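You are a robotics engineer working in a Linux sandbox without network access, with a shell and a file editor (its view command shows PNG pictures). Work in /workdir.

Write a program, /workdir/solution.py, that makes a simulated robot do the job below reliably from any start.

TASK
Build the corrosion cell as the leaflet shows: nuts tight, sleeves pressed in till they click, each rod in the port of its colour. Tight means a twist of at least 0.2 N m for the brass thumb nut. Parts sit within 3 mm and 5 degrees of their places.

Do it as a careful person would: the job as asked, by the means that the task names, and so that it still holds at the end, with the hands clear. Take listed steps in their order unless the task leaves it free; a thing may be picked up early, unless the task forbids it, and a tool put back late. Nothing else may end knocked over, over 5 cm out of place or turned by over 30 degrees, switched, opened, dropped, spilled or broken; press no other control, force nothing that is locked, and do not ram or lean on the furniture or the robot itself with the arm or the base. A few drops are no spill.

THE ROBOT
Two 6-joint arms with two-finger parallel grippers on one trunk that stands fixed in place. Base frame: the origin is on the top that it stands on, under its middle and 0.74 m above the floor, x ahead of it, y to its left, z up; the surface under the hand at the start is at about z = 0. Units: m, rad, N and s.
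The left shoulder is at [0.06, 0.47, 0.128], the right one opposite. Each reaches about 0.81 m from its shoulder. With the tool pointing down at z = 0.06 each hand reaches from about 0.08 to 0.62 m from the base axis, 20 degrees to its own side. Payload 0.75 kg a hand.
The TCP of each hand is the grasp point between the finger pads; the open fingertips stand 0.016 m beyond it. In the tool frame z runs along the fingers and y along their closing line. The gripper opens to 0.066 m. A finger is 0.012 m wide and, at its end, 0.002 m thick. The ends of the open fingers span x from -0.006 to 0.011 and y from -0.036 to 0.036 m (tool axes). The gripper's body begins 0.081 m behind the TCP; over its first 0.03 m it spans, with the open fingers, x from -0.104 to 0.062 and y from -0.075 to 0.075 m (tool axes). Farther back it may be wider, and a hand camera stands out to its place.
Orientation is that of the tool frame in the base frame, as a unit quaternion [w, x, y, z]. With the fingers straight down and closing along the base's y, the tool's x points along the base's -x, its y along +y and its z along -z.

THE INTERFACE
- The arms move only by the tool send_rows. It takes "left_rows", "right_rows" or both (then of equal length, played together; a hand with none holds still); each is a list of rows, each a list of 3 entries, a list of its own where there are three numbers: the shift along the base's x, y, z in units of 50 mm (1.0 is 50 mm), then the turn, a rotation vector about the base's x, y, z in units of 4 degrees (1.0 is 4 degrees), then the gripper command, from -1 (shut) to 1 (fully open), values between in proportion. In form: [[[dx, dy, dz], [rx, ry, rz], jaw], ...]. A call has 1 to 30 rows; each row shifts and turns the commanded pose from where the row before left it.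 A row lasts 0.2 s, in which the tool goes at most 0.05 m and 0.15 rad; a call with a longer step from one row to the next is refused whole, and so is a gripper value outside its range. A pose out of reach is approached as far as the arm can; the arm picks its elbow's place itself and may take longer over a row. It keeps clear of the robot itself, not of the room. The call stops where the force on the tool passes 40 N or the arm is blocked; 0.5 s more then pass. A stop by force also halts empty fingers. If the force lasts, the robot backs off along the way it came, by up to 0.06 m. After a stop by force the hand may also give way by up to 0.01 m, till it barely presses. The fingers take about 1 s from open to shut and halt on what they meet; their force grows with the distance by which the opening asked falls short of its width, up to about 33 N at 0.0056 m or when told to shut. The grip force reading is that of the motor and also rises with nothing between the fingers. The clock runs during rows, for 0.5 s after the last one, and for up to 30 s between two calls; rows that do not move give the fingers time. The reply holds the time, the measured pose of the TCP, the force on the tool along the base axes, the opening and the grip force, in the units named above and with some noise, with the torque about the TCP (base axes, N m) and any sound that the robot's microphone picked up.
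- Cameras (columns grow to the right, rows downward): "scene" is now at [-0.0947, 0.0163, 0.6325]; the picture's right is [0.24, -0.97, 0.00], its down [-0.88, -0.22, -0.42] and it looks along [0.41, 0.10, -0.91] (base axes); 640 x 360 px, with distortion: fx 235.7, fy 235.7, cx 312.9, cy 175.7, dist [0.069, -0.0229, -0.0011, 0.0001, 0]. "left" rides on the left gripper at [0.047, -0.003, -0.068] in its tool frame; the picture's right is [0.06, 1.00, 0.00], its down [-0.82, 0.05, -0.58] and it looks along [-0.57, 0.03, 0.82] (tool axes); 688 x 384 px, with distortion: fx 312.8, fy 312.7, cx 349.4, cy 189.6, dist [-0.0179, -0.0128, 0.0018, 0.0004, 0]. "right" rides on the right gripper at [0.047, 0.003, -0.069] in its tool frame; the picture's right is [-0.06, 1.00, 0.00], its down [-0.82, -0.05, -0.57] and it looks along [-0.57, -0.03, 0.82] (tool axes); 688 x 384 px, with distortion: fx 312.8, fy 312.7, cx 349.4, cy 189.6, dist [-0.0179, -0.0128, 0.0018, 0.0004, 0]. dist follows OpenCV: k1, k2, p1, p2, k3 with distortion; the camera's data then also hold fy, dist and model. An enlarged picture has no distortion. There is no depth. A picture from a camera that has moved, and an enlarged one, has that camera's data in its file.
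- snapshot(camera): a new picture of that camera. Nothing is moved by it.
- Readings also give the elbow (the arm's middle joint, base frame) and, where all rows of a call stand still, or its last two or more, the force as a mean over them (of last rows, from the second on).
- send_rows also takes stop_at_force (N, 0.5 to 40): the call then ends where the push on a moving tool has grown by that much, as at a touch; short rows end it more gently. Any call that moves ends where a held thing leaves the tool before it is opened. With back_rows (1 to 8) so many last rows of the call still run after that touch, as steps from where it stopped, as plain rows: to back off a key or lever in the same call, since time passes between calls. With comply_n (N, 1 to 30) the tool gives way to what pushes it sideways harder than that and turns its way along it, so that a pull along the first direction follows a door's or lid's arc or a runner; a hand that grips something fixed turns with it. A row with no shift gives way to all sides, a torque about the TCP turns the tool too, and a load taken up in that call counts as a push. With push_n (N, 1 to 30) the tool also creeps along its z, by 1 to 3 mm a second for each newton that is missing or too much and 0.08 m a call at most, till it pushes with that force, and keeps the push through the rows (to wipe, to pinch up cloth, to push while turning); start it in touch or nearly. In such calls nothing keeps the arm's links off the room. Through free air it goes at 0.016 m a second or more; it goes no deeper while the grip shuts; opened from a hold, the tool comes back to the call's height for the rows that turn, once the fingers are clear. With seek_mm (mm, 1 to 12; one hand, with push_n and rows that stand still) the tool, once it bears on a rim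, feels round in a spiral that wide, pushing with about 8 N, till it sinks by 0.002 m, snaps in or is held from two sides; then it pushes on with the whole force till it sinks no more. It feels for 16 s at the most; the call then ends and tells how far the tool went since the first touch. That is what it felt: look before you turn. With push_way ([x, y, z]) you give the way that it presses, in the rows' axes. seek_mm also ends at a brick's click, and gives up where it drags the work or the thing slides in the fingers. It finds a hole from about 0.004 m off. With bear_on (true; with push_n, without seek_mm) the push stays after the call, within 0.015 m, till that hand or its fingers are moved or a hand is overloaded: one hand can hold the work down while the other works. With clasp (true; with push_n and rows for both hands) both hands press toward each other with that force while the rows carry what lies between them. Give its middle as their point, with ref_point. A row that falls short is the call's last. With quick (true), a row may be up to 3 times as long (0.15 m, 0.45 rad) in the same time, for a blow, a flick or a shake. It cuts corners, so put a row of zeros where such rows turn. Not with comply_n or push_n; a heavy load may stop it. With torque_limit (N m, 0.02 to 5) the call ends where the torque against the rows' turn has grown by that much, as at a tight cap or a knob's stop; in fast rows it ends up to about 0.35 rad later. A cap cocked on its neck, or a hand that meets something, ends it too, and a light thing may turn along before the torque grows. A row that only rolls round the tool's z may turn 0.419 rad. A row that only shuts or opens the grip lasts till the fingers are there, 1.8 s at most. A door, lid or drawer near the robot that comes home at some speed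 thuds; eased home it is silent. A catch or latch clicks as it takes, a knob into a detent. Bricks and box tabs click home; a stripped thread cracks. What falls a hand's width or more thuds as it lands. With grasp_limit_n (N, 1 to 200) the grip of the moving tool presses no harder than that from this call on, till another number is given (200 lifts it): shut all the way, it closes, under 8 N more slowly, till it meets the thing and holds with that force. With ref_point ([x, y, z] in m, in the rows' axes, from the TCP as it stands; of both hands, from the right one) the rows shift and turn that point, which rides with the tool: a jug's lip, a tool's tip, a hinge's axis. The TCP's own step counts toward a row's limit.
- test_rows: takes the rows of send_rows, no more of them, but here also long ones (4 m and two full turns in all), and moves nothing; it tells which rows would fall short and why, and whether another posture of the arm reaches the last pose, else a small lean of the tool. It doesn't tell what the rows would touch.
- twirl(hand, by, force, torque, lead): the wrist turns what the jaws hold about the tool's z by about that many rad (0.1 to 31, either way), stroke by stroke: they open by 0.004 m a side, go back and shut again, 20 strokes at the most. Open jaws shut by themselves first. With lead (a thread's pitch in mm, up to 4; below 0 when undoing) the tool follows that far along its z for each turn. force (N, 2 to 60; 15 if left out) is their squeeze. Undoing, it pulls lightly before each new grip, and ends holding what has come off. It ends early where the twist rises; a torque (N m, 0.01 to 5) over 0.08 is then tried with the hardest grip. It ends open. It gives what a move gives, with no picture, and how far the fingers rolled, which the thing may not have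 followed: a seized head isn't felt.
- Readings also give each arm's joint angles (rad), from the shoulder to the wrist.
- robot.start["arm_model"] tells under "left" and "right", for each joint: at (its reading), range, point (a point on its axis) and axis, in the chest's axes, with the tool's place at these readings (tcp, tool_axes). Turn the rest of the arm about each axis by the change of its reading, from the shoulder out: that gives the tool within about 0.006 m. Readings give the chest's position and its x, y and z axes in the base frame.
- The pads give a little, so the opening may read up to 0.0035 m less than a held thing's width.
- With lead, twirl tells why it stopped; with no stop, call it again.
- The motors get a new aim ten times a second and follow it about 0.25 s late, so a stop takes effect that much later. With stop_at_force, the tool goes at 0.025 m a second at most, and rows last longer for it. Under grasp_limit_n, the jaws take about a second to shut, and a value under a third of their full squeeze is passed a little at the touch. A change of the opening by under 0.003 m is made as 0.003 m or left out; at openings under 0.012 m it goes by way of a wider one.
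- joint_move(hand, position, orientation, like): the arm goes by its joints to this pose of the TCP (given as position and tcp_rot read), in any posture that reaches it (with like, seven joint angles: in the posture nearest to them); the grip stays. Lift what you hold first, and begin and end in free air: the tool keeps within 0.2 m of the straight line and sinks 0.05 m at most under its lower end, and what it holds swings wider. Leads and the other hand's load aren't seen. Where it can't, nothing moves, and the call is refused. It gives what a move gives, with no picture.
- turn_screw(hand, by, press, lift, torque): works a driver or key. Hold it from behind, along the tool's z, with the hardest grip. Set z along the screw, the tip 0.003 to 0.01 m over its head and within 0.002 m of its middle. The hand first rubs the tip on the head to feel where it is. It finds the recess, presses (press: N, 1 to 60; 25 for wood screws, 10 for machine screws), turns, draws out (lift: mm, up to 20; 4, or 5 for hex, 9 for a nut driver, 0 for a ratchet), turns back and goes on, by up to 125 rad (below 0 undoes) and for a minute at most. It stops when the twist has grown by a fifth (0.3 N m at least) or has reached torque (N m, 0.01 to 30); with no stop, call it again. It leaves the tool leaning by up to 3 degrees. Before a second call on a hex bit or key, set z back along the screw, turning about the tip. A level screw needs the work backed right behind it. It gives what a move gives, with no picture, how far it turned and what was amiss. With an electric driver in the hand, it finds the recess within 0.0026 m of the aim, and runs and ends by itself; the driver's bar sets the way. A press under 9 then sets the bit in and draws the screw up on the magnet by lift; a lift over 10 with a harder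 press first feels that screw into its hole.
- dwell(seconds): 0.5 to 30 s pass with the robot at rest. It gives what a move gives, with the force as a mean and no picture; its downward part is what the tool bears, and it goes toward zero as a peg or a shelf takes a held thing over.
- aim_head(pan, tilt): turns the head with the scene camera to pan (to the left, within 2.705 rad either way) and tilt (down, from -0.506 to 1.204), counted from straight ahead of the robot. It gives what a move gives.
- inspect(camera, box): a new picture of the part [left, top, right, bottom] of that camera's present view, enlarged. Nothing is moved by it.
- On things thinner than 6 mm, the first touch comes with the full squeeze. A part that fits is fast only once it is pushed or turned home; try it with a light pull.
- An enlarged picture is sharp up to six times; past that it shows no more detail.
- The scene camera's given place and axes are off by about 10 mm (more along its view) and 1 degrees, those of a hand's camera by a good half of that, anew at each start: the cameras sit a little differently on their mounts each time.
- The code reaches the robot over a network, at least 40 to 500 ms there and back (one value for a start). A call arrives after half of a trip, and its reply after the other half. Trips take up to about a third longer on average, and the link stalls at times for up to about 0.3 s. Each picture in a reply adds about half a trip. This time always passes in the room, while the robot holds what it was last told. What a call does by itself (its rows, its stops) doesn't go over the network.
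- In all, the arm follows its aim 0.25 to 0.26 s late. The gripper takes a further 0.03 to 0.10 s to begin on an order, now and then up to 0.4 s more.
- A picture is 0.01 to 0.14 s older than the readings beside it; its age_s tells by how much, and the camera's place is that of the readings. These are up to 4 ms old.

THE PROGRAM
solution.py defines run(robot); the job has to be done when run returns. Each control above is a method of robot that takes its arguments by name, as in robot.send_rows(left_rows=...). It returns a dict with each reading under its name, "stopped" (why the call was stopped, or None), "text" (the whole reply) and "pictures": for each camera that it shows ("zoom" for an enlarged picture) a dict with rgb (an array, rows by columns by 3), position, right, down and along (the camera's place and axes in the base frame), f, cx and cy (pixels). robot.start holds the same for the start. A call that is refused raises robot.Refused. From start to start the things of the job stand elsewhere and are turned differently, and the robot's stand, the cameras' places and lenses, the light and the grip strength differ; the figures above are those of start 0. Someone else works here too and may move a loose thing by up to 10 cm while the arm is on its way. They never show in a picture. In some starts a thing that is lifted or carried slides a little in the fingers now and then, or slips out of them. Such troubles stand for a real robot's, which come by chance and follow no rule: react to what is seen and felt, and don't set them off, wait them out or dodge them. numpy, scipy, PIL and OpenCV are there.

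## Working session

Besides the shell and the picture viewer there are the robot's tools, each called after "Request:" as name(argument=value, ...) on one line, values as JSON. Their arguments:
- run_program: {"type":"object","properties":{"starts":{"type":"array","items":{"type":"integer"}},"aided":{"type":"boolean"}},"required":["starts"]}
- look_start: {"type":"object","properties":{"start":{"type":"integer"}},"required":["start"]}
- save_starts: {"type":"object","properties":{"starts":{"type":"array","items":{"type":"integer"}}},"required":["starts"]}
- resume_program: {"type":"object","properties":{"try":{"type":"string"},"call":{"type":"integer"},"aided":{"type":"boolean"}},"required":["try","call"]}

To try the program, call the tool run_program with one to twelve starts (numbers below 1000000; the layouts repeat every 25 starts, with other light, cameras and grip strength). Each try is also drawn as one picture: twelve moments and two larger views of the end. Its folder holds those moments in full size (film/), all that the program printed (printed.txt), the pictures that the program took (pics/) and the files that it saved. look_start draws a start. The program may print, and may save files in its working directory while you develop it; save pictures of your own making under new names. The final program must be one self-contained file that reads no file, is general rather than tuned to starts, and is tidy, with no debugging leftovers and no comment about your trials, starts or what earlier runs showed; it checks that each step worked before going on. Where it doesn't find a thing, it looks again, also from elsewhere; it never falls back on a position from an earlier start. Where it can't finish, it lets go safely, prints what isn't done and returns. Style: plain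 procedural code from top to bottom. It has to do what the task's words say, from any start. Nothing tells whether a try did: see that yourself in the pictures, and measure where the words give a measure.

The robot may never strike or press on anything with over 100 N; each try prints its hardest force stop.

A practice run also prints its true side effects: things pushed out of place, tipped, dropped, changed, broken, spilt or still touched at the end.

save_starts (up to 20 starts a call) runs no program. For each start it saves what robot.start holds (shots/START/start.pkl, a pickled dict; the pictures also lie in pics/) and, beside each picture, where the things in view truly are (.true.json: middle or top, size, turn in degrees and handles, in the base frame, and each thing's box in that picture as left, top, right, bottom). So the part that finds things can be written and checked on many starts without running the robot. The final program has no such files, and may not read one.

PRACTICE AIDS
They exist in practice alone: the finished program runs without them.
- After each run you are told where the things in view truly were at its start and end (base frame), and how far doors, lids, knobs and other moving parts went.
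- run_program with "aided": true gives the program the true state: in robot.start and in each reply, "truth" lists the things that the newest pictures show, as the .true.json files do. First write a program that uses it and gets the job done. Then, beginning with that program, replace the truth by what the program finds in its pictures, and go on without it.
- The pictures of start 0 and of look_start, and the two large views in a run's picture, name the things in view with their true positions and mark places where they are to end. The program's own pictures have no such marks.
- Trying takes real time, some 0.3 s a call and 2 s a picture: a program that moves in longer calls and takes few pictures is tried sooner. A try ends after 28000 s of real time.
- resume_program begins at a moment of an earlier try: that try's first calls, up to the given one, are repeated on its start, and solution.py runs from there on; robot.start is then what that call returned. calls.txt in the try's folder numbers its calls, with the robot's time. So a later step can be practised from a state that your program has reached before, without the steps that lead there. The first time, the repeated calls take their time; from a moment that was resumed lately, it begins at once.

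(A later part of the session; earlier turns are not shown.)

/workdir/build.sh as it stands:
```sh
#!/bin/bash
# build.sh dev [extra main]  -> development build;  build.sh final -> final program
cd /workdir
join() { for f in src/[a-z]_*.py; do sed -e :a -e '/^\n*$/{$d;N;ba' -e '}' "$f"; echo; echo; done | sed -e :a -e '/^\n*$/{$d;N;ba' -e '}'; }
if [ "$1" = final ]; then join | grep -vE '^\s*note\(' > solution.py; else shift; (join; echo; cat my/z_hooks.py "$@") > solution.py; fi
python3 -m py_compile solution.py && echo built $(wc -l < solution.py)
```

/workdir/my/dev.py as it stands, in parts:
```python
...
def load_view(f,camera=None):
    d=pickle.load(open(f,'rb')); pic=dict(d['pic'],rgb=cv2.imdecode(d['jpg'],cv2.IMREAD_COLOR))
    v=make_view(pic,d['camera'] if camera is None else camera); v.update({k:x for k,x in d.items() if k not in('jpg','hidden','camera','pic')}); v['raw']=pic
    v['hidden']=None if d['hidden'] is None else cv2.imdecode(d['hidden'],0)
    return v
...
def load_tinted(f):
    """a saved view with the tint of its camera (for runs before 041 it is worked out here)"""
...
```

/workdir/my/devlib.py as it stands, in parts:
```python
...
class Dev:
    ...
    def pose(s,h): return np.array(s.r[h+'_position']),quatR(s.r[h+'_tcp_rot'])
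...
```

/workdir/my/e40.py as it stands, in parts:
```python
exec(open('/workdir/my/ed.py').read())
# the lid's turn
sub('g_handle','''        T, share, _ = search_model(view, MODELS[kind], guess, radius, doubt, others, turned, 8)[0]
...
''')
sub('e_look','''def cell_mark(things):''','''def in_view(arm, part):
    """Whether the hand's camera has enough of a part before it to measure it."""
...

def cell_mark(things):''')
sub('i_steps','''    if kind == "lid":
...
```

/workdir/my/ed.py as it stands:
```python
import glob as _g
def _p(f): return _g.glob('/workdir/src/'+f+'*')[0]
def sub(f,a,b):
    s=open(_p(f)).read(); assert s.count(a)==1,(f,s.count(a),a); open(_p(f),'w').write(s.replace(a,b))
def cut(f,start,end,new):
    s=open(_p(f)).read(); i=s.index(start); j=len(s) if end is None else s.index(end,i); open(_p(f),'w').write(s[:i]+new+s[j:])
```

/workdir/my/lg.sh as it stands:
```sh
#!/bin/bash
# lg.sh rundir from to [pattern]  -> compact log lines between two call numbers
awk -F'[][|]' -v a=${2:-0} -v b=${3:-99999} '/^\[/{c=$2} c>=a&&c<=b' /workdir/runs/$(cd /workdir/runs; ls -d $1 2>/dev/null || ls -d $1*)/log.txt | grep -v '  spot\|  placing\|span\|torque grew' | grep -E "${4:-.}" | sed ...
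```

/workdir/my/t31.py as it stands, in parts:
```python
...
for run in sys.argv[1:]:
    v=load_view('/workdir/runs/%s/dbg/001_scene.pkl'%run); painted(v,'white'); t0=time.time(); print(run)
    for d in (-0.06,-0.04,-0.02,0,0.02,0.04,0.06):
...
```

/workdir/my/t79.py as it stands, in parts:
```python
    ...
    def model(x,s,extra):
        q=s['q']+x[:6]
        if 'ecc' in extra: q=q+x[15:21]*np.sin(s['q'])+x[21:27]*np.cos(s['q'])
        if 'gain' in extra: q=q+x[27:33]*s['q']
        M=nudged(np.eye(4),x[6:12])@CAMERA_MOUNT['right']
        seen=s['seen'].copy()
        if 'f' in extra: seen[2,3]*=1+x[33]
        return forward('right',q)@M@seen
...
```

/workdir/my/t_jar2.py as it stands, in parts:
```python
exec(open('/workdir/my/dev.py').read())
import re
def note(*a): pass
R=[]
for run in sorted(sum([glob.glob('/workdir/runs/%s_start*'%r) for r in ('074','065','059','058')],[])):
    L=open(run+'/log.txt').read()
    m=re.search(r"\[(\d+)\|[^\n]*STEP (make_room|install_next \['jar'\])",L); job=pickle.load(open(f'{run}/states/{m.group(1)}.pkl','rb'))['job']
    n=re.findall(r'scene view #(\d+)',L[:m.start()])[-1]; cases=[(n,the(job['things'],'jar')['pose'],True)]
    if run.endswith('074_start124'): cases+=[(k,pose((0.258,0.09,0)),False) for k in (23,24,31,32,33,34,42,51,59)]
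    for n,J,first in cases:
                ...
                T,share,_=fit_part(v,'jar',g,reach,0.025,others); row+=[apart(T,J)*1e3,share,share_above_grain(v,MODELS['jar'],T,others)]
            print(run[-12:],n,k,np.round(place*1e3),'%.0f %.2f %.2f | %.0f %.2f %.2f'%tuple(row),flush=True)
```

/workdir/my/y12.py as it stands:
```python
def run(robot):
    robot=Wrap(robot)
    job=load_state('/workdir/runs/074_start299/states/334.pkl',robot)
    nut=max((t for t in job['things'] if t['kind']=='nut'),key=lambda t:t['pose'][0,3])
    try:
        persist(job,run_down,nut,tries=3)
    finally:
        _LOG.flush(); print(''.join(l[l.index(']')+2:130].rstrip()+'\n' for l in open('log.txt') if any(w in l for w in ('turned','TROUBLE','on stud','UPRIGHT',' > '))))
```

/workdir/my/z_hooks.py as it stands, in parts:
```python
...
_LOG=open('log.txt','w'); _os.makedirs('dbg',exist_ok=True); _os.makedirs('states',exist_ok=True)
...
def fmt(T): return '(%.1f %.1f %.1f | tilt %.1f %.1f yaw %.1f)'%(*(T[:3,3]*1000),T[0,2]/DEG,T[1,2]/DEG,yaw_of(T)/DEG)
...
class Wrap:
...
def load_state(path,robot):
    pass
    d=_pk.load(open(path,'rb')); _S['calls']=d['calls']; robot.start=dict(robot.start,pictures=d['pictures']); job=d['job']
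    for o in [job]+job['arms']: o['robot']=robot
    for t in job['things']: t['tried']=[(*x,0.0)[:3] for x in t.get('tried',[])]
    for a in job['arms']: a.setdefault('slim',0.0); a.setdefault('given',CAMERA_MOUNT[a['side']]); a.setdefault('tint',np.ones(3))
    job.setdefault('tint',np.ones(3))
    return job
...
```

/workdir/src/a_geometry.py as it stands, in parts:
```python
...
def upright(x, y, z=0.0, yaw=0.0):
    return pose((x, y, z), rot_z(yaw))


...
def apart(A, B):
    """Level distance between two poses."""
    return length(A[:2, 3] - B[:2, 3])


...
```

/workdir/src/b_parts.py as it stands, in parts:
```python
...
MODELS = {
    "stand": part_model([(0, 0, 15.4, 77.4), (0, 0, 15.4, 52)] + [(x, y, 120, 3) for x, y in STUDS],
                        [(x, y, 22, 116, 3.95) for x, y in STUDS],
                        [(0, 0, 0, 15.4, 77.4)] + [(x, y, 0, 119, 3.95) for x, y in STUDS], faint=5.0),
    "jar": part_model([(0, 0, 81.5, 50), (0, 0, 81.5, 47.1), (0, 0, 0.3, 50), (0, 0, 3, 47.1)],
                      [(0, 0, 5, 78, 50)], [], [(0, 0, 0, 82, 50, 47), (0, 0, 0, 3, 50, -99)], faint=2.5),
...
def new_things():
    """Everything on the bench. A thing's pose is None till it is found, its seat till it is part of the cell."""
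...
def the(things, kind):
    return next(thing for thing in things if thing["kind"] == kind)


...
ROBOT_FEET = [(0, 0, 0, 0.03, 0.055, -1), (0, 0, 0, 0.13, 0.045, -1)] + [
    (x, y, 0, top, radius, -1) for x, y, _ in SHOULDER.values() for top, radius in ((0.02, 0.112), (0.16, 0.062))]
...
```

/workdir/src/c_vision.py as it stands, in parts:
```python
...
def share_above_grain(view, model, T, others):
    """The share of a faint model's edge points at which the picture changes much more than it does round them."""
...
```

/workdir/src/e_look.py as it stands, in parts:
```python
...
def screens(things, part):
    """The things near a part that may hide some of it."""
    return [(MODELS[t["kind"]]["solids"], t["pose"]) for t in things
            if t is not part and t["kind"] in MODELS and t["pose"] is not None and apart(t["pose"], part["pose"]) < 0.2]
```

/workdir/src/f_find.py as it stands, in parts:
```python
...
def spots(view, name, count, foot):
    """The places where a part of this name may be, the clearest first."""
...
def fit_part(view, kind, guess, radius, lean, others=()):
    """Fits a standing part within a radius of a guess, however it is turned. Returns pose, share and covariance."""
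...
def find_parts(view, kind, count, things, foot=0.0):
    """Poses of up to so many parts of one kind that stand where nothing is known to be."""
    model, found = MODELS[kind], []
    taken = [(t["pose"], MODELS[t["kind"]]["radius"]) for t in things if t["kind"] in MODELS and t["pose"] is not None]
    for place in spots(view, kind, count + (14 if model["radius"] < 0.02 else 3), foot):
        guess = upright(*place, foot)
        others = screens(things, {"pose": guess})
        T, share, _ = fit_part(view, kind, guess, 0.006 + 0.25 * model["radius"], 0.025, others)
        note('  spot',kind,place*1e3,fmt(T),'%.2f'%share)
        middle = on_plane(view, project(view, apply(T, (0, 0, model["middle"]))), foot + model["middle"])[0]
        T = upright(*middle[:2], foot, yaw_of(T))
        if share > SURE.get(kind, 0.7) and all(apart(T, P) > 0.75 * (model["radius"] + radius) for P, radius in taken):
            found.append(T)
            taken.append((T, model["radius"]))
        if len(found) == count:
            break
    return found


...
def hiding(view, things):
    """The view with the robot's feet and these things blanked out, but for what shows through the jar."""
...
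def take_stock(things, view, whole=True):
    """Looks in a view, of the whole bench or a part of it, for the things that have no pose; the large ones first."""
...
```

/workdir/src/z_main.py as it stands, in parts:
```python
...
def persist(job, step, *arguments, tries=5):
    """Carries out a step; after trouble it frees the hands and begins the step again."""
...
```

Request:
resume_program(try="074_start299", call=334)

```text
start 299: the program ran to its end; ended at 813 s after 47 calls; force stops 0; side effects: none; picture: runs/075_start299/film.png
truly, at the start (base frame, m): cell stand middle [0.358, 0.002, 0.06], turned -92.0 degrees; glass jar middle [0.151, 0.08, 0.041], turned 5.0 degrees; orange rim gasket middle [0.366, 0.177, 0.006], turned 12.0 degrees; white cell lid middle [0.335, 0.407, 0.014], turned -81.0 degrees; green specimen rod middle [0.462, -0.306, 0.077], turned -89.0 degrees; purple gas tube middle [0.463, -0.398, 0.068], turned -89.0 degrees; red graphite rod middle [0.46, -0.168, 0.068], turned -89.0 degrees; red graphite rod middle [0.462, -0.352, 0.068], turned -89.0 degrees; blue reference electrode middle [0.461, -0.26, 0.068], turned -89.0 degrees; yellow temperature probe middle [0.46, -0.214, 0.068], turned -89.0 degrees; brass thumb nut middle [0.564, -0.235, 0.008], turned 26.0 degrees; brass thumb nut middle [0.128, -0.136, 0.008], turned -155.0 degrees; brass thumb nut middle [0.266, -0.176, 0.008], turned 171.0 degrees; black port sleeve middle [0.477, -0.018, 0.012], turned 116.0 degrees; black port sleeve middle [0.301, -0.43, 0.012], turned -22.0 degrees; black port sleeve middle [0.381, -0.176, 0.012], turned 87.0 degrees
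truly, at the end (base frame, m): cell stand middle [0.361, 0.001, 0.06], turned -93.0 degrees; glass jar middle [0.361, 0.002, 0.05], turned 74.0 degrees; orange rim gasket middle [0.36, 0.002, 0.089], turned -19.0 degrees; white cell lid middle [0.361, 0.001, 0.108], turned -93.0 degrees; green specimen rod middle [0.462, -0.306, 0.077], turned -89.0 degrees; purple gas tube middle [0.463, -0.398, 0.068], turned -89.0 degrees; red graphite rod middle [0.46, -0.168, 0.068], turned -89.0 degrees; red graphite rod middle [0.462, -0.352, 0.068], turned -89.0 degrees; blue reference electrode middle [0.461, -0.26, 0.068], turned -89.0 degrees; yellow temperature probe middle [0.46, -0.214, 0.068], turned -89.0 degrees; brass thumb nut middle [0.32, -0.05, 0.119], turned 91.0 degrees; brass thumb nut middle [0.327, 0.057, 0.113], turned -106.0 degrees; brass thumb nut middle [0.426, -0.003, 0.113], turned 71.0 degrees; black port sleeve middle [0.219, 0.006, 0.012], turned 105.0 degrees; black port sleeve middle [0.301, -0.43, 0.012], turned -22.0 degrees; black port sleeve middle [0.381, -0.176, 0.012], turned 87.0 degrees
Trouble: the fingers lost a nut
UPRIGHT nut left -51.59214526812545 12.0 3.4624935253736457
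turned 5.19 of 5.20 {} lag 12.2 torque 0.02 [-6.2 10.  -3.9] [-0.79  2.91  1.83]
   > send_rows F [-5.1, 5.8, -2.1] w 0.0064 | stopped in row 15 (left hand): the held thing left the tool; the comma
turned 5.00 of 5.20 {} lag 0.0 torque -0.02 [-5.1  5.8 -2.1] [18.44 11.92  5.33]
TROUBLE the fingers lost a nut File "solution.py", line 2470, in turn_nut
UPRIGHT nut left -51.664036058011845 12.0 3.60158963176434
turned 5.19 of 5.20 {} lag 7.5 torque 0.04 [  8.  -11.2   7. ] [-0.78  3.16  3.48]
turned 5.20 of 5.20 {} lag 3.0 torque 0.06 [ 7.  -8.5  4.2] [-0.81  2.66  1.27]
turned 5.19 of 5.20 {} lag 13.7 torque 0.01 [ 1.9 -0.2  1.1] [-1.46  3.06  3.55]
turned 5.19 of 5.20 {} lag 10.6 torque 0.05 [ 4.3 -4.4  1.4] [-1.4   3.51  4.98]
```

```bash
cd /workdir; python3 - <<'EOF'
s=open('my/e40.py').read()
i=s.index("# the lid's turn"); j=s.index("sub('e_look'")
s=s[:i]+s[j:]
s=s.replace("sub('e_look','''def cell_mark(things):''','''def in_view","sub('e_look','''def screens(things, part):''','''def in_view").replace("def cell_mark(things):''')","def screens(things, part):''')")
open('my/e40b.py','w').write(s)
EOF
python3 my/e40b.py && ./build.sh dev my/y12.py && diff -r my/backup/src_e39 src; cat my/t_jar2.out | wc -l
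```

```text
built 2713
diff -r my/backup/src_e39/e_look.py src/e_look.py
152a153,158
> def in_view(arm, part):
>     """Whether the hand's camera has enough of a part before it to measure it."""
>     view = make_view(arm["robot"].start["pictures"][arm["side"]], camera_at(arm))
>     return len(outline(MODELS[part["kind"]], part["pose"], view, screens(arm["things"], part))[0]) >= 25
> 
> 
diff -r my/backup/src_e39/g_handle.py src/g_handle.py
26c26,27
<         T, share, _ = search_model(view, MODELS[kind], guess, radius, doubt, others, turned, 8)[0]
---
>         P, better, _ = search_model(view, MODELS[kind], guess, radius, doubt, others, turned, 8)[0]
>         T, share = (P, better) if better > share + 0.12 else (T, share)
diff -r my/backup/src_e39/i_steps.py src/i_steps.py
18c18
<         if kind != "lid":
---
>         if kind != "lid" and in_view(arm, cell_mark(things)):
37c37
<     if kind == "lid":
---
>     if kind == "lid" or part["tried"]:
43c43
<     if kind != "lid":
---
>     if kind != "lid" and in_view(arm, cell_mark(things)):
230c230
<     """The sleeve or rod that sits on the axis of a seat, or None."""
---
>     """The part of a kind that sits on the axis of a seat, or None."""
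285a286,295
> def check_on_stud(arm, nut):
>     """A nut that is not yet well down its thread can come off."""
>     doubt = [0.003, 0.003, 0.0015, UPRIGHT, UPRIGHT, 0]
>     share = search_model(look(arm), MODELS["nut"], nut["pose"], 0.004, doubt, screens(arm["things"], nut))[0][1]
>     note('on stud %.2f'%share)
>     if share < 0.3:
>         nut["pose"] = nut["seat"] = None
>         raise Trouble("a nut has come off its stud")
> 
> 
287c297,303
<     """Puts open fingers round a nut on its stud. Returns the arm and the angles between which its hand can roll."""
---
>     """Puts open fingers round a nut on its stud. Returns the arm and the angles between which its hand can roll.
> 
>     A stretched arm gives way only sideways, so its fingers have to close about that way or they roll off the nut.
>     """
>     if nut["seat"] is None:
>         seats = [pose(np.array((x, y, NUT_SEAT)) * MM) for x, y in STUDS]
>         install_next(job, "nut", [seat for seat in seats if in_port(job["things"], "nut", seat) is None])
288a305,306
>     if nut_height(nut) > 3 * MM:
>         check_on_stud(arm, nut)
293c311
<         postures = [np.r_[arm["aim"][:5], sign * a] for a in np.arange(0.5, 2.65, 0.15)]
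---
>         postures = [np.r_[arm["aim"][:5], sign * a] for a in np.arange(0.5, 2.65 if pitch < 4 * DEG else 1, 0.15)]
20
```

Request:
resume_program(try="074_start299", call=334)

```text
start 299: the program ran to its end; ended at 857 s after 89 calls; force stops 0; side effects: none; picture: runs/076_start299/film.png
truly, at the start (base frame, m): cell stand middle [0.358, 0.002, 0.06], turned -92.0 degrees; glass jar middle [0.151, 0.08, 0.041], turned 5.0 degrees; orange rim gasket middle [0.366, 0.177, 0.006], turned 12.0 degrees; white cell lid middle [0.335, 0.407, 0.014], turned -81.0 degrees; green specimen rod middle [0.462, -0.306, 0.077], turned -89.0 degrees; purple gas tube middle [0.463, -0.398, 0.068], turned -89.0 degrees; red graphite rod middle [0.46, -0.168, 0.068], turned -89.0 degrees; red graphite rod middle [0.462, -0.352, 0.068], turned -89.0 degrees; blue reference electrode middle [0.461, -0.26, 0.068], turned -89.0 degrees; yellow temperature probe middle [0.46, -0.214, 0.068], turned -89.0 degrees; brass thumb nut middle [0.564, -0.235, 0.008], turned 26.0 degrees; brass thumb nut middle [0.128, -0.136, 0.008], turned -155.0 degrees; brass thumb nut middle [0.266, -0.176, 0.008], turned 171.0 degrees; black port sleeve middle [0.477, -0.018, 0.012], turned 116.0 degrees; black port sleeve middle [0.301, -0.43, 0.012], turned -22.0 degrees; black port sleeve middle [0.381, -0.176, 0.012], turned 87.0 degrees
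truly, at the end (base frame, m): cell stand middle [0.358, 0.002, 0.06], turned -92.0 degrees; glass jar middle [0.358, 0.003, 0.05], turned 75.0 degrees; white cell lid middle [0.359, 0.001, 0.108], turned -92.0 degrees; green specimen rod middle [0.462, -0.306, 0.077], turned -89.0 degrees; purple gas tube middle [0.463, -0.398, 0.068], turned -89.0 degrees; red graphite rod middle [0.46, -0.168, 0.068], turned -89.0 degrees; red graphite rod middle [0.462, -0.352, 0.068], turned -89.0 degrees; blue reference electrode middle [0.461, -0.26, 0.068], turned -89.0 degrees; yellow temperature probe middle [0.46, -0.214, 0.068], turned -89.0 degrees; brass thumb nut middle [0.319, -0.05, 0.119], turned 93.0 degrees; brass thumb nut middle [0.323, 0.056, 0.113], turned -104.0 degrees; brass thumb nut middle [0.423, 0.0, 0.113], turned -94.0 degrees; black port sleeve middle [0.219, 0.006, 0.012], turned 105.0 degrees; black port sleeve middle [0.301, -0.43, 0.012], turned -22.0 degrees; black port sleeve middle [0.381, -0.176, 0.012], turned 87.0 degrees; black port sleeve middle [0.369, -0.413, 0.012], turned -111.0 degrees
UPRIGHT nut left -51.59214526812545 12.0 3.4624935253736457
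on stud 0.73
turned 1.89 of 1.90 {} lag 17.3 torque 0.02 [-10.9  14.6 -10.8] [-0.74  2.18  2.67]
turned 1.89 of 1.90 {} lag 17.3 torque 0.07 [-4.3  4.2 -1. ] [-0.99  2.53  1.53]
turned 1.89 of 1.90 {} lag 20.4 torque 0.06 [ 3.1 -2.9  0.9] [-0.89  2.39  1.99]
turned 1.88 of 1.90 {} lag 20.4 torque 0.04 [ 0.5 -0.8  0.4] [-1.13  2.21  1.46]
turned 1.89 of 1.90 {} lag 15.8 torque 0.02 [-0.3  0.  -1.1] [-0.96  2.5   0.39]
turned 1.89 of 1.90 {} lag 14.3 torque -0.01 [-10.6  14.6 -10.5] [-1.46  2.15  1.66]
turned 1.89 of 1.90 {} lag 14.3 torque 0.02 [-7.9 11.  -8.5] [-1.41  2.6   2.43]
turned 1.89 of 1.90 {} lag 15.8 torque 0.01 [-8.3 10.5 -8. ] [-1.13  2.72  2.8 ]
turned 1.89 of 1.90 {} lag 14.3 torque 0.01 [-8.7 12.7 -9.4] [-1.27  2.92  3.09]
turned 1.88 of 1.90 {} lag 17.3 torque 0.02 [-8.   9.5 -3.4] [-1.59  2.33  4.44]
turned 1.89 of 1.90 {} lag 20.4 torque 0.06 [-5.1  7.  -0.2] [-1.5   1.68  3.59]
turned 1.89 of 1.90 {} lag 14.7 torque -0.01 [-7.5 10.4 -2.6] [-0.96  2.5   3.01]
turned 1.88 of 1.90 {} lag 12.7 torque 0.03 [-1.9  2.1 -1.2] [-1.77  1.55  2.54]
turned 1.88 of 1.90 {} lag 14.3 torque 0.03 [-9.  11.7 -0.9] [-0.96  2.49  1.05]
turned 1.88 of 1.90 {} lag 17.8 torque 0.09 [-0.6  1.8  0.4] [-0.73  2.69  1.89]
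turned 1.89 of 1.90 {} lag 12.7 torque 0.04 [-10.7  14.5  -3.3] [-1.1   2.69  3.53]
turned 1.48 of 1.49 {} lag 16.8 torque 0.04 [ 2.1 -2.4  0.8] [-1.07  2.12 -1.44]
```

```bash
cd /workdir; cat my/t_jar2.out | head -120
```

```text
058_start234 14 0 [208. 170.] 0 0.70 0.80 | 0 0.70 0.80
058_start234 14 1 [ 316. -150.] 349 0.32 0.28 | 378 0.35 0.20
058_start234 14 2 [160.  42.] 153 0.68 0.98 | 153 0.68 0.98
058_start234 14 3 [ 268. -468.] 659 0.27 0.24 | 640 0.27 0.17
058_start235 14 0 [198. 156.] 1 0.64 0.84 | 1 0.64 0.84
058_start235 14 1 [158.  16.] 174 0.63 0.57 | 176 0.69 0.70
058_start235 14 2 [ 262. -484.] 645 0.22 0.27 | 616 0.21 0.16
058_start235 14 3 [ 470. -544.] 761 0.19 0.36 | 777 0.25 0.43
058_start236 14 0 [158. 190.] 0 0.65 0.78 | 0 0.65 0.78
058_start236 14 1 [ 270. -480.] 687 0.42 0.15 | 687 0.42 0.16
058_start236 14 2 [146. -38.] 223 0.37 0.11 | 226 0.43 0.38
058_start236 14 3 [ 476. -536.] 806 0.38 0.30 | 813 0.45 0.38
Traceback (most recent call last):
  File "/workdir/my/t_jar2.py", line 19, in <module>
    T,share,_=fit_part(v,'jar',g,reach,0.025,others); row+=[apart(T,J)*1e3,share,share_above_grain(v,MODELS['jar'],T,others)]
                                                            ~~~~~^^^^^
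  File "/workdir/src/a_geometry.py", line 107, in apart
    return length(A[:2, 3] - B[:2, 3])
                             ~^^^^^^^
TypeError: 'NoneType' object is not subscriptable
```

```bash
cd /workdir; cp -r src my/backup/src_e40
python3 - <<'EOF'
s=open('my/t_jar2.py').read()
s=s.replace("    if run.endswith('074_start124')","    if cases[0][1] is None: print(run[-12:],'NO JAR IN STOCK'); cases=[(n,pose((9,9,0)),True)]\n    if run.endswith('074_start124')")
s=s.replace("for r in ('074','065','059','058')],[])):","for r in sys.argv[1:]],[]),reverse=True):")
s=s.replace("            print(run[-12:],n,k,","            if any(apart(T,t['pose'])<0.75*(0.05+MODELS[t['kind']]['radius']) for t in things if t['kind'] in MODELS and t['pose'] is not None): continue\n            print(run[-12:],n,k,")
open('my/t_jar2.py','w').write(s)
EOF
(OMP_NUM_THREADS=1 python3 my/t_jar2.py 074 065 > my/t_jar2a.out 2>&1 &) ; OMP_NUM_THREADS=1 timeout 500 python3 my/t_jar2.py 059 058 > my/t_jar2b.out 2>&1; sleep 20; wc -l my/t_jar2?.out; grep "start124" my/t_jar2a.out; grep -h "NO JAR" my/t_jar2?.out
cat my/t_jar2?.out | grep -v "NO JAR" | python3 -c "
import sys,numpy as np
R=[(l.split()[0],)+tuple(float(x) for x in l.split(']')[1].replace('|','').split()) for l in sys.stdin if ']' in l]
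A=np.array([r[1:] for r in R if r[1]<5000]); 
for o in (0,3):
    t=A[A[:,o]<12]; f=A[A[:,o]>=12]
    print('true',len(t),'share',np.sort(t[:,o+1])[:8],'grain',np.sort(t[:,o+2])[:8]); print('false',len(f),sorted(map(tuple,f[:,o+1:o+3].round(2).tolist()),key=lambda x:-min(x))[:12])
"
```

```text
  115 my/t_jar2a.out
   69 my/t_jar2b.out
  184 total
074_start124 14 0 [170.  76.] 0 0.66 0.80 | 0 0.66 0.80
074_start124 14 1 [38.  0.] 164 0.48 0.21 | 164 0.51 0.21
074_start124 14 2 [ 304. -472.] 570 0.21 0.21 | 570 0.20 0.21
074_start124 14 3 [ 420. -160.] 328 0.26 0.31 | 328 0.26 0.31
074_start124 23 0 [224.  82.] 31 0.29 0.21 | 5 0.61 0.75
074_start124 23 1 [38.  0.] 246 0.46 0.18 | 248 0.49 0.19
074_start124 23 2 [ 304. -472.] 568 0.20 0.19 | 568 0.20 0.19
074_start124 23 3 [ 416. -212.] 341 0.33 0.36 | 341 0.33 0.36
074_start124 24 0 [226.  80.] 31 0.30 0.20 | 2 0.61 0.75
074_start124 24 1 [40. -2.] 248 0.49 0.19 | 249 0.47 0.18
074_start124 24 2 [ 310. -472.] 576 0.21 0.25 | 576 0.21 0.25
074_start124 24 3 [ 416. -210.] 341 0.30 0.35 | 341 0.30 0.35
074_start124 31 0 [224.  82.] 48 0.28 0.24 | 5 0.62 0.77
074_start124 31 1 [38.  0.] 250 0.47 0.17 | 250 0.48 0.17
074_start124 31 2 [ 294. -474.] 571 0.21 0.21 | 571 0.21 0.21
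074_start124 31 3 [ 420. -162.] 306 0.25 0.27 | 307 0.25 0.28
074_start124 32 0 [224.  82.] 28 0.29 0.21 | 2 0.62 0.74
074_start124 32 1 [38. -2.] 251 0.45 0.14 | 248 0.50 0.20
074_start124 32 2 [ 294. -478.] 572 0.19 0.22 | 572 0.19 0.22
074_start124 32 3 [ 416. -210.] 335 0.31 0.30 | 341 0.26 0.34
074_start124 33 0 [226.  80.] 48 0.28 0.26 | 2 0.62 0.74
074_start124 33 1 [38.  0.] 250 0.49 0.14 | 248 0.44 0.18
074_start124 33 2 [ 314. -472.] 572 0.20 0.21 | 572 0.20 0.21
074_start124 33 3 [ 422. -170.] 292 0.25 0.31 | 292 0.25 0.31
074_start124 34 0 [224.  82.] 29 0.29 0.24 | 5 0.62 0.76
074_start124 34 1 [38.  0.] 250 0.45 0.19 | 248 0.45 0.19
074_start124 34 2 [ 292. -466.] 571 0.17 0.25 | 571 0.17 0.25
074_start124 34 3 [ 420. -162.] 289 0.25 0.32 | 289 0.25 0.32
074_start124 42 0 [224.  82.] 28 0.31 0.23 | 2 0.61 0.75
074_start124 42 1 [38. -2.] 246 0.43 0.20 | 250 0.51 0.12
074_start124 42 2 [ 292. -472.] 568 0.19 0.17 | 568 0.19 0.17
074_start124 42 3 [ 414. -212.] 334 0.32 0.31 | 334 0.32 0.31
074_start124 51 0 [224.  82.] 29 0.27 0.24 | 5 0.63 0.75
074_start124 51 1 [38.  0.] 248 0.48 0.19 | 248 0.47 0.20
074_start124 51 2 [ 296. -472.] 572 0.18 0.24 | 572 0.18 0.24
074_start124 51 3 [ 414. -212.] 341 0.32 0.33 | 341 0.32 0.33
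074_start124 59 0 [224.  82.] 28 0.30 0.24 | 2 0.59 0.75
074_start124 59 1 [38. -2.] 250 0.48 0.12 | 249 0.45 0.19
074_start124 59 2 [ 292. -470.] 570 0.19 0.21 | 570 0.19 0.21
074_start124 59 3 [ 414. -210.] 340 0.30 0.34 | 306 0.24 0.29
/074_start72 NO JAR IN STOCK
074_start122 NO JAR IN STOCK
065_start262 NO JAR IN STOCK
058_start237 NO JAR IN STOCK
true 44 share [0.31 0.53 0.59 0.6  0.6  0.61 0.61 0.61] grain [0.41 0.75 0.75 0.78 0.79 0.79 0.79 0.8 ]
false 123 [(0.39, 0.36), (0.35, 0.37), (0.35, 0.4), (0.34, 0.37), (0.33, 0.36), (0.33, 0.46), (0.33, 0.39), (0.32, 0.33), (0.32, 0.31), (0.38, 0.31), (0.3, 0.35), (0.31, 0.3)]
true 57 share [0.46 0.59 0.59 0.6  0.6  0.6  0.61 0.61] grain [0.73 0.74 0.74 0.75 0.75 0.75 0.75 0.75]
false 110 [(0.45, 0.38), (0.41, 0.37), (0.39, 0.36), (0.41, 0.36), (0.35, 0.37), (0.35, 0.4), (0.37, 0.34), (0.33, 0.36), (0.33, 0.46), (0.33, 0.35), (0.33, 0.38), (0.32, 0.33)]
```

```bash
cd /workdir; grep -hE "start(72|122|262|237) " my/t_jar2?.out; cat > my/e41.py <<'EOF'
exec(open('/workdir/my/ed.py').read())
sub('f_find','''    for place in spots(view, kind, count + (14 if model["radius"] < 0.02 else 3), foot):
        guess = upright(*place, foot)
        others = screens(things, {"pose": guess})
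        T, share, _ = fit_part(view, kind, guess, 0.006 + 0.25 * model["radius"], 0.025, others)
        note('  spot',kind,place*1e3,fmt(T),'%.2f'%share)
''','''    taken += [(pose((x, y, 0)), radius) for x, y, _, _, radius, _ in ROBOT_FEET]
    reach = 0.045 if kind == "jar" else 0.006 + 0.25 * model["radius"]      # glare on the glass shifts its spot
    for place in spots(view, kind, count + (14 if model["radius"] < 0.02 else 3), foot):
        guess = upright(*place, foot)
        others = screens(things, {"pose": guess})
        T, share, _ = fit_part(view, kind, guess, reach, 0.025, others)
        note('  spot',kind,place*1e3,fmt(T),'%.2f'%share,kind=='jar' and '%.2f'%share_above_grain(view, model, T, others))
        if kind == "jar" and share_above_grain(view, model, T, others) < 0.4:
            continue
''')
EOF
python3 my/e41.py; ls my/t_*.py; grep -c . runs/074_start122/log.txt; W=150 my/lg.sh 074_start122 75 125 'searching|search view|scene view|PLAN|measure jar|grain'
```

```text
/074_start72 NO JAR IN STOCK
/074_start72 23 0 [184.  98.] 12511 0.26 0.34 | 12497 0.62 0.81
/074_start72 23 2 [ 354. -104.] 12574 0.24 0.17 | 12576 0.23 0.17
/074_start72 23 3 [ 466. -568.] 12826 0.18 0.34 | 12808 0.21 0.35
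074_start122 NO JAR IN STOCK
074_start122 15 0 [186.  98.] 12521 0.39 0.27 | 12495 0.63 0.79
074_start122 15 3 [ 356. -106.] 12560 0.37 0.17 | 12572 0.32 0.16
065_start262 NO JAR IN STOCK
065_start262 14 0 [188. 108.] 12517 0.27 0.28 | 12490 0.62 0.87
065_start262 14 1 [266. 138.] 12444 0.29 0.47 | 12490 0.62 0.88
065_start262 14 2 [ 108. -200.] 12791 0.07 0.19 | 12791 0.07 0.19
065_start262 14 3 [ 358. -276.] 12679 0.34 0.35 | 12679 0.34 0.35
058_start237 NO JAR IN STOCK
058_start237 23 0 [188. 106.] 12502 0.34 0.41 | 12488 0.61 0.96
058_start237 23 1 [266. 138.] 12458 0.34 0.42 | 12482 0.64 0.88
058_start237 23 2 [ 358. -276.] 12680 0.39 0.28 | 12680 0.39 0.28
058_start237 23 3 [ 112. -200.] 12790 0.10 0.17 | 12757 0.08 0.16
my/t_askew.py
my/t_askew2.py
my/t_askew3.py
my/t_crop.py
my/t_jar2.py
my/t_lean.py
my/t_nutthere.py
my/t_room.py
674
84 scene view #15
94 scene view #16
94 searching ['jar'] []
96 search view [ 489.6 -161.87 0. ] #17
98 search view [ 502.15 -341.43 0. ] #18
100 search view [324.57 -46.06 0. ] #19
102 search view [ 264.57 -166.06 0. ] #20
102 PLAN jar left [290. 0.] 0.8467304174164021 0
105 measure jar #21 (220.2 109.5 -0.1 | 0 0.1 -0.0) 0.64 
105 above grain 0.60
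109 measure jar #22 (222.3 107.3 -0.3 | -0.1 -0.1 -0.0) 0.49 
109 above grain 0.47
```

```bash
cd /workdir; cat > my/t_jar3.py <<'EOF'
exec(open('/workdir/my/dev.py').read())
import re
LOG=[]
def note(*a): LOG.append(a)
for run in sorted(sum([glob.glob('/workdir/runs/%s_start*'%r) for r in sys.argv[1:]],[]),reverse=True):
    L=open(run+'/log.txt').read(); J=re.search(r'measure jar #\d+ \((\S+) (\S+)',L); J=np.array([float(J.group(1)),float(J.group(2))])
    v=load_view(run+'/dbg/001_scene.pkl'); v['camera']=v['camera']@pose((0,0,float(re.search(r'range (\S+)',L).group(1))))
    things=new_things(); LOG.clear(); take_stock(things,v); T=the(things,'jar')['pose']
    print(run[-12:],'first',None if T is None else np.round(T[:2,3]*1e3-J),[a[-2:] for a in LOG if a[:2]==('  spot','jar')],'missing',[t['name'] for t in things if t['pose'] is None],flush=True)
    m=re.search(r"\[(\d+)\|[^\n]*STEP (make_room|install_next \['jar'\])",L); job=pickle.load(open(f'{run}/states/{m.group(1)}.pkl','rb'))['job']
    things=job['things']; the(things,'jar')['pose']=None
    for n in re.findall(r'search view[^#]*#(\d+)',L[m.start():L.index('PLAN jar')]):
        v=load_tinted('%s/dbg/%03d_search.pkl'%(run,int(n))); LOG.clear(); F=find_parts(hiding(v,things),'jar',1,things)
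        print('    search',n,[np.round(T[:2,3]*1e3-J) for T in F],[a[-2:] for a in LOG],flush=True)
EOF
(OMP_NUM_THREADS=1 python3 my/t_jar3.py 074 065 058 > my/t_jar3.out 2>&1 &)
cat > my/y13.py <<'EOF'
def run(robot):
    robot=Wrap(robot)
    job=load_state('/workdir/runs/074_start299/states/349.pkl',robot)
    nut=max((t for t in job['things'] if t['kind']=='nut'),key=lambda t:t['pose'][0,3])
    try:
        persist(job,run_down,nut,tries=10)
    finally:
        _LOG.flush(); print(''.join(l[:130].rstrip()+'\n' for l in open('log.txt') if any(w in l for w in ('TROUBLE','on stud','UPRIGHT',' > ','PLAN','] lie','seated','searching'))))
EOF
./build.sh dev my/y13.py
```

```text
built 2717
```

Request:
resume_program(try="074_start299", call=349)

```text
start 299: the program ran to its end; ended at 1102 s after 184 calls; force stops 0; side effects: none; picture: runs/077_start299/film.png
truly, at the start (base frame, m): cell stand middle [0.358, 0.002, 0.06], turned -92.0 degrees; glass jar middle [0.151, 0.08, 0.041], turned 5.0 degrees; orange rim gasket middle [0.366, 0.177, 0.006], turned 12.0 degrees; white cell lid middle [0.335, 0.407, 0.014], turned -81.0 degrees; green specimen rod middle [0.462, -0.306, 0.077], turned -89.0 degrees; purple gas tube middle [0.463, -0.398, 0.068], turned -89.0 degrees; red graphite rod middle [0.46, -0.168, 0.068], turned -89.0 degrees; red graphite rod middle [0.462, -0.352, 0.068], turned -89.0 degrees; blue reference electrode middle [0.461, -0.26, 0.068], turned -89.0 degrees; yellow temperature probe middle [0.46, -0.214, 0.068], turned -89.0 degrees; brass thumb nut middle [0.564, -0.235, 0.008], turned 26.0 degrees; brass thumb nut middle [0.128, -0.136, 0.008], turned -155.0 degrees; brass thumb nut middle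 [0.266, -0.176, 0.008], turned 171.0 degrees; black port sleeve middle [0.477, -0.018, 0.012], turned 116.0 degrees; black port sleeve middle [0.301, -0.43, 0.012], turned -22.0 degrees; black port sleeve middle [0.381, -0.176, 0.012], turned 87.0 degrees
truly, at the end (base frame, m): cell stand middle [0.359, 0.002, 0.06], turned -92.0 degrees; glass jar middle [0.359, 0.003, 0.05], turned 75.0 degrees; white cell lid middle [0.359, 0.002, 0.108], turned -92.0 degrees; green specimen rod middle [0.462, -0.306, 0.077], turned -89.0 degrees; purple gas tube middle [0.463, -0.398, 0.068], turned -89.0 degrees; red graphite rod middle [0.46, -0.168, 0.068], turned -89.0 degrees; red graphite rod middle [0.462, -0.352, 0.068], turned -89.0 degrees; blue reference electrode middle [0.461, -0.26, 0.068], turned -89.0 degrees; yellow temperature probe middle [0.46, -0.214, 0.068], turned -89.0 degrees; brass thumb nut middle [0.32, -0.05, 0.119], turned 92.0 degrees; brass thumb nut middle [0.324, 0.057, 0.113], turned -105.0 degrees; brass thumb nut middle [0.424, 0.0, 0.113], turned 161.0 degrees; black port sleeve middle [0.219, 0.006, 0.012], turned 105.0 degrees; black port sleeve middle [0.301, -0.43, 0.012], turned -22.0 degrees; black port sleeve middle [0.381, -0.176, 0.012], turned 87.0 degrees; black port sleeve middle [0.369, -0.413, 0.012], turned -111.0 degrees
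 [406.   18.   15.4] (392.4 14.8 15.4 | tilt 0.0 0.0 yaw 0.0) tilt 0 evidence 0 share 0.00
[370|771|64] lie nut #5 [430.  -48.   15.4] (416.4 -51.2 15.4 | tilt 0.0 0.0 yaw 0.0) tilt 0 evidence 0 share 0.00
[371|771|66] lie nut #6 [356.  -16.   15.4] (342.4 -19.2 30.4 | tilt 0.0 0.0 yaw 0.0) tilt 180 evidence 0 share 0.00
[372|771|67] lie nut #7 [392.  32.  42.] (378.4 28.8 42.0 | tilt 0.0 0.0 yaw 0.0) tilt 0 evidence 0 share 0.00
[373|771|70] lie nut #8 [344.  -2.  42.] (323.4 -5.2 55.0 | tilt 57.3 0.0 yaw 0.0) tilt 90 evidence 0 share 0.00
[374|771|76] lie nut #9 [344. -16. 104.] (342.4 -11.9 102.9 | tilt 0.5 -0.8 yaw 0.0) tilt 1 evidence 6 share 0.42
[375|771|83] lie nut #10 [404.  -2. 104.] (407.0 -7.6 119.6 | tilt 0.8 -0.3 yaw -39.4) tilt 179 evidence 50 share 0.74
[376|771|90] lie nut #11 [406. -44. 104.] (396.4 -53.7 123.0 | tilt -13.7 26.8 yaw 101.4) tilt 148 evidence -12 share 0.35
[377|771|98] lie nut #12 [410.  24. 104.] (412.3 5.8 117.3 | tilt 36.7 44.0 yaw 50.1) tilt 90 evidence -37 share 0.37
[378|771|106] lie nut #13 [312. -32. 104.] (300.4 -18.7 116.8 | tilt 54.8 16.7 yaw 17.0) tilt 91 evidence -34 share 0.29
[379|771|113] lie nut #14 [324.  40. 104.] (305.3 44.9 115.0 | tilt 42.0 -25.8 yaw -26.2) tilt 59 evidence -4 share 0.37
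[380|771|120] lie nut #15 [316.  26. 104.] (300.4 34.8 114.5 | tilt 47.6 -17.2 yaw -19.9) tilt 62 evidence -5 share 0.33
[381|771|126] lie nut #16 [356.  60. 104.] (352.9 76.4 114.2 | tilt 7.1 -50.7 yaw -81.2) tilt 63 evidence 18 share 0.46
[381|771|126] PLAN nut None None inf 0
[381|771|130] PLAN RESCUE nut (407.0 -7.6 119.6 | tilt 0.8 -0.3 yaw -39.4) inf None
[381|771|139] PLAN RESCUE nut (407.0 -7.6 119.6 | tilt 0.8 -0.3 yaw -39.4) 2.979647673211071 ('left', np.float64(0.011), array([18
[384|833|158] lie nut #17 [407.09  -7.59 104.  ] (405.8 -7.8 120.1 | tilt -0.2 -0.2 yaw 82.4) tilt 180 evidence 116 share 0.87
[400|866|192] PLAN nut None None inf 0
[400|866|197] PLAN RESCUE nut (125.4 145.5 13.0 | tilt -43.9 36.8 yaw -40.0) 2.1741668034018122 ('left', np.float64(0.011), array(
[403|880|207] lie nut #21 [120. 150.   0.] (118.9 141.6 12.4 | tilt -44.0 36.6 yaw 140.3) tilt 89 evidence 81 share 0.75
[417|906|234] PLAN nut left [270. -15.] 3.2992046875751937 0
[419|914|241] lie nut #25 [120. 150.   0.] (119.4 151.6 0.7 | tilt 0.1 -0.4 yaw 0.0) tilt 0 evidence 141 share 0.99
[444|953|287] seated nut [ 0.51  0.23 -0.04]
[444|953|287] UPRIGHT nut left -51.60826064918783 12.0 3.4917420142929645
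[447|961|292] on stud 0.73
```

```bash
cd /workdir; cat my/t_jar3.out | cut -c1-200
```

```text
/074_start72 first [ 31. -18.] [('0.61', '0.80')] missing []
    search 25 [] []
    search 26 [] []
    search 27 [] [('0.50', '0.11'), ('0.66', '0.77')]
    search 28 [] [('0.51', '0.12')]
    search 29 [] [('0.53', '0.50'), ('0.47', '0.34'), ('0.41', '0.20')]
    search 30 [] []
    search 31 [] []
    search 32 [array([0., 0.])] [('0.68', '0.48')]
/074_start71 first [-18.  15.] [('0.66', '0.88')] missing ['sleeve']
    search 16 [] [('0.40', '0.24'), ('0.42', '0.25')]
/074_start70 first [14. -6.] [('0.70', '0.81')] missing []
074_start299 first [-38.  16.] [('0.64', '0.73')] missing []
074_start286 first [20.  3.] [('0.60', '0.87')] missing []
074_start274 first [-19. -12.] [('0.65', '0.80')] missing []
074_start149 first [-24.  10.] [('0.64', '0.84')] missing []
074_start124 first [-23.   4.] [('0.64', '0.81')] missing []
074_start123 first [ 8. 10.] [('0.73', '0.82')] missing []
074_start122 first [26. -6.] [('0.62', '0.77')] missing []
    search 17 [] []
    search 18 [] [('0.34', '0.04')]
    search 19 [] []
    search 20 [array([-0., -2.])] [('0.53', '0.00'), ('0.65', '0.80')]
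074_start121 first [-9.  8.] [('0.64', '0.84')] missing ['sleeve']
    search 16 [] [('0.57', '0.15'), ('0.44', '0.16'), ('0.58', '0.18')]
074_start120 first [ 7. -8.] [('0.63', '0.84')] missing []
065_start276 first [ 5. -8.] [('0.66', '0.86')] missing []
065_start275 first [ 32. -12.] [('0.65', '0.87')] missing []
065_start269 first [14. -3.] [('0.64', '0.90')] missing []
065_start268 first [ 9. -2.] [('0.64', '0.90')] missing []
065_start267 first [ 11. -10.] [('0.64', '0.86')] missing []
065_start266 first [-21.  -1.] [('0.68', '0.90')] missing []
065_start265 first [ -1. -14.] [('0.61', '0.92')] missing ['sleeve']
    search 16 [] []
    search 32 [] [('0.41', '0.27'), ('0.52', '0.06'), ('0.15', '0.22')]
065_start263 first [ -9. -13.] [('0.67', '0.82')] missing []
065_start262 first [-10.  -2.] [('0.63', '0.86')] missing []
    search 16 [] []
    search 17 [] []
    search 18 [] [('0.32', '0.49')]
    search 19 [] []
    search 20 [] [('0.43', '0.36'), ('0.57', '0.38'), ('0.33', '0.18')]
    search 21 [] [('0.36', '0.49')]
    search 22 [] [('0.28', '0.24')]
    search 23 [array([0., 4.])] [('0.66', '0.83')]
065_start261 first [15. -3.] [('0.63', '0.88')] missing []
065_start260 first [-4. 19.] [('0.67', '0.83')] missing []
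065_start259 first [-3.  3.] [('0.70', '0.79')] missing []
058_start251 first [-5. 15.] [('0.68', '0.90')] missing []
058_start244 first [11. -0.] [('0.62', '0.81')] missing []
058_start243 first [ 11. -10.] [('0.62', '0.84')] missing []
058_start242 first [-17.   3.] [('0.66', '0.93')] missing []
058_start241 first [-13.   3.] [('0.74', '0.88')] missing []
058_start240 first [ 5. 10.] [('0.68', '0.84')] missing ['sleeve']
    search 16 [] []
    search 31 [] [('0.47', '0.24'), ('0.50', '0.04')]
058_start239 first [-36.   3.] [('0.61', '0.90')] missing ['sleeve']
058_start238 first [-22.   9.] [('0.68', '0.88')] missing []
058_start237 first [-9. -3.] [('0.61', '0.89')] missing []
    search 25 [] []
    search 26 [] [('0.44', '0.38')]
    search 27 [] [('0.29', '0.24')]
    search 28 [] [('0.44', '0.32'), ('0.51', '0.47')]
    search 29 [] [('0.44', '0.31'), ('0.49', '0.53'), ('0.28', '0.17')]
    search 30 [] [('0.35', '0.53')]
    search 31 [] []
    search 32 [array([-4., -2.])] [('0.66', '0.71')]
058_start236 first [11.  5.] [('0.62', '0.78')] missing []
058_start235 first [-14.  -4.] [('0.65', '0.84')] missing []
058_start234 first [-5. -1.] [('0.68', '0.81')] missing []
```

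```bash
cd /workdir && cat build.sh && ls my/backup && cp -r src my/backup/src_e41 && wc -l src/*
```

```text
#!/bin/bash
# build.sh dev [extra main]  -> development build;  build.sh final -> final program
cd /workdir
join() { for f in src/[a-z]_*.py; do sed -e :a -e '/^\n*$/{$d;N;ba' -e '}' "$f"; echo; echo; done | sed -e :a -e '/^\n*$/{$d;N;ba' -e '}'; }
if [ "$1" = final ]; then join | grep -vE '^\s*note\(' > solution.py; else shift; (join; echo; cat my/z_hooks.py "$@") > solution.py; fi
python3 -m py_compile solution.py && echo built $(wc -l < solution.py)
solution_066.py
src_032
src_033
src_033b
src_034
src_038
src_040
src_041
src_049
src_054
src_055e27
src_057
src_058
src_059
src_065
src_281502
src_e36
src_e38
src_e39
src_e40
   168 src/a_geometry.py
   250 src/b_parts.py
   266 src/c_vision.py
   304 src/d_motion.py
   164 src/e_look.py
   325 src/f_find.py
   428 src/g_handle.py
   228 src/h_survey.py
   397 src/i_steps.py
   108 src/z_main.py
  2638 total
```

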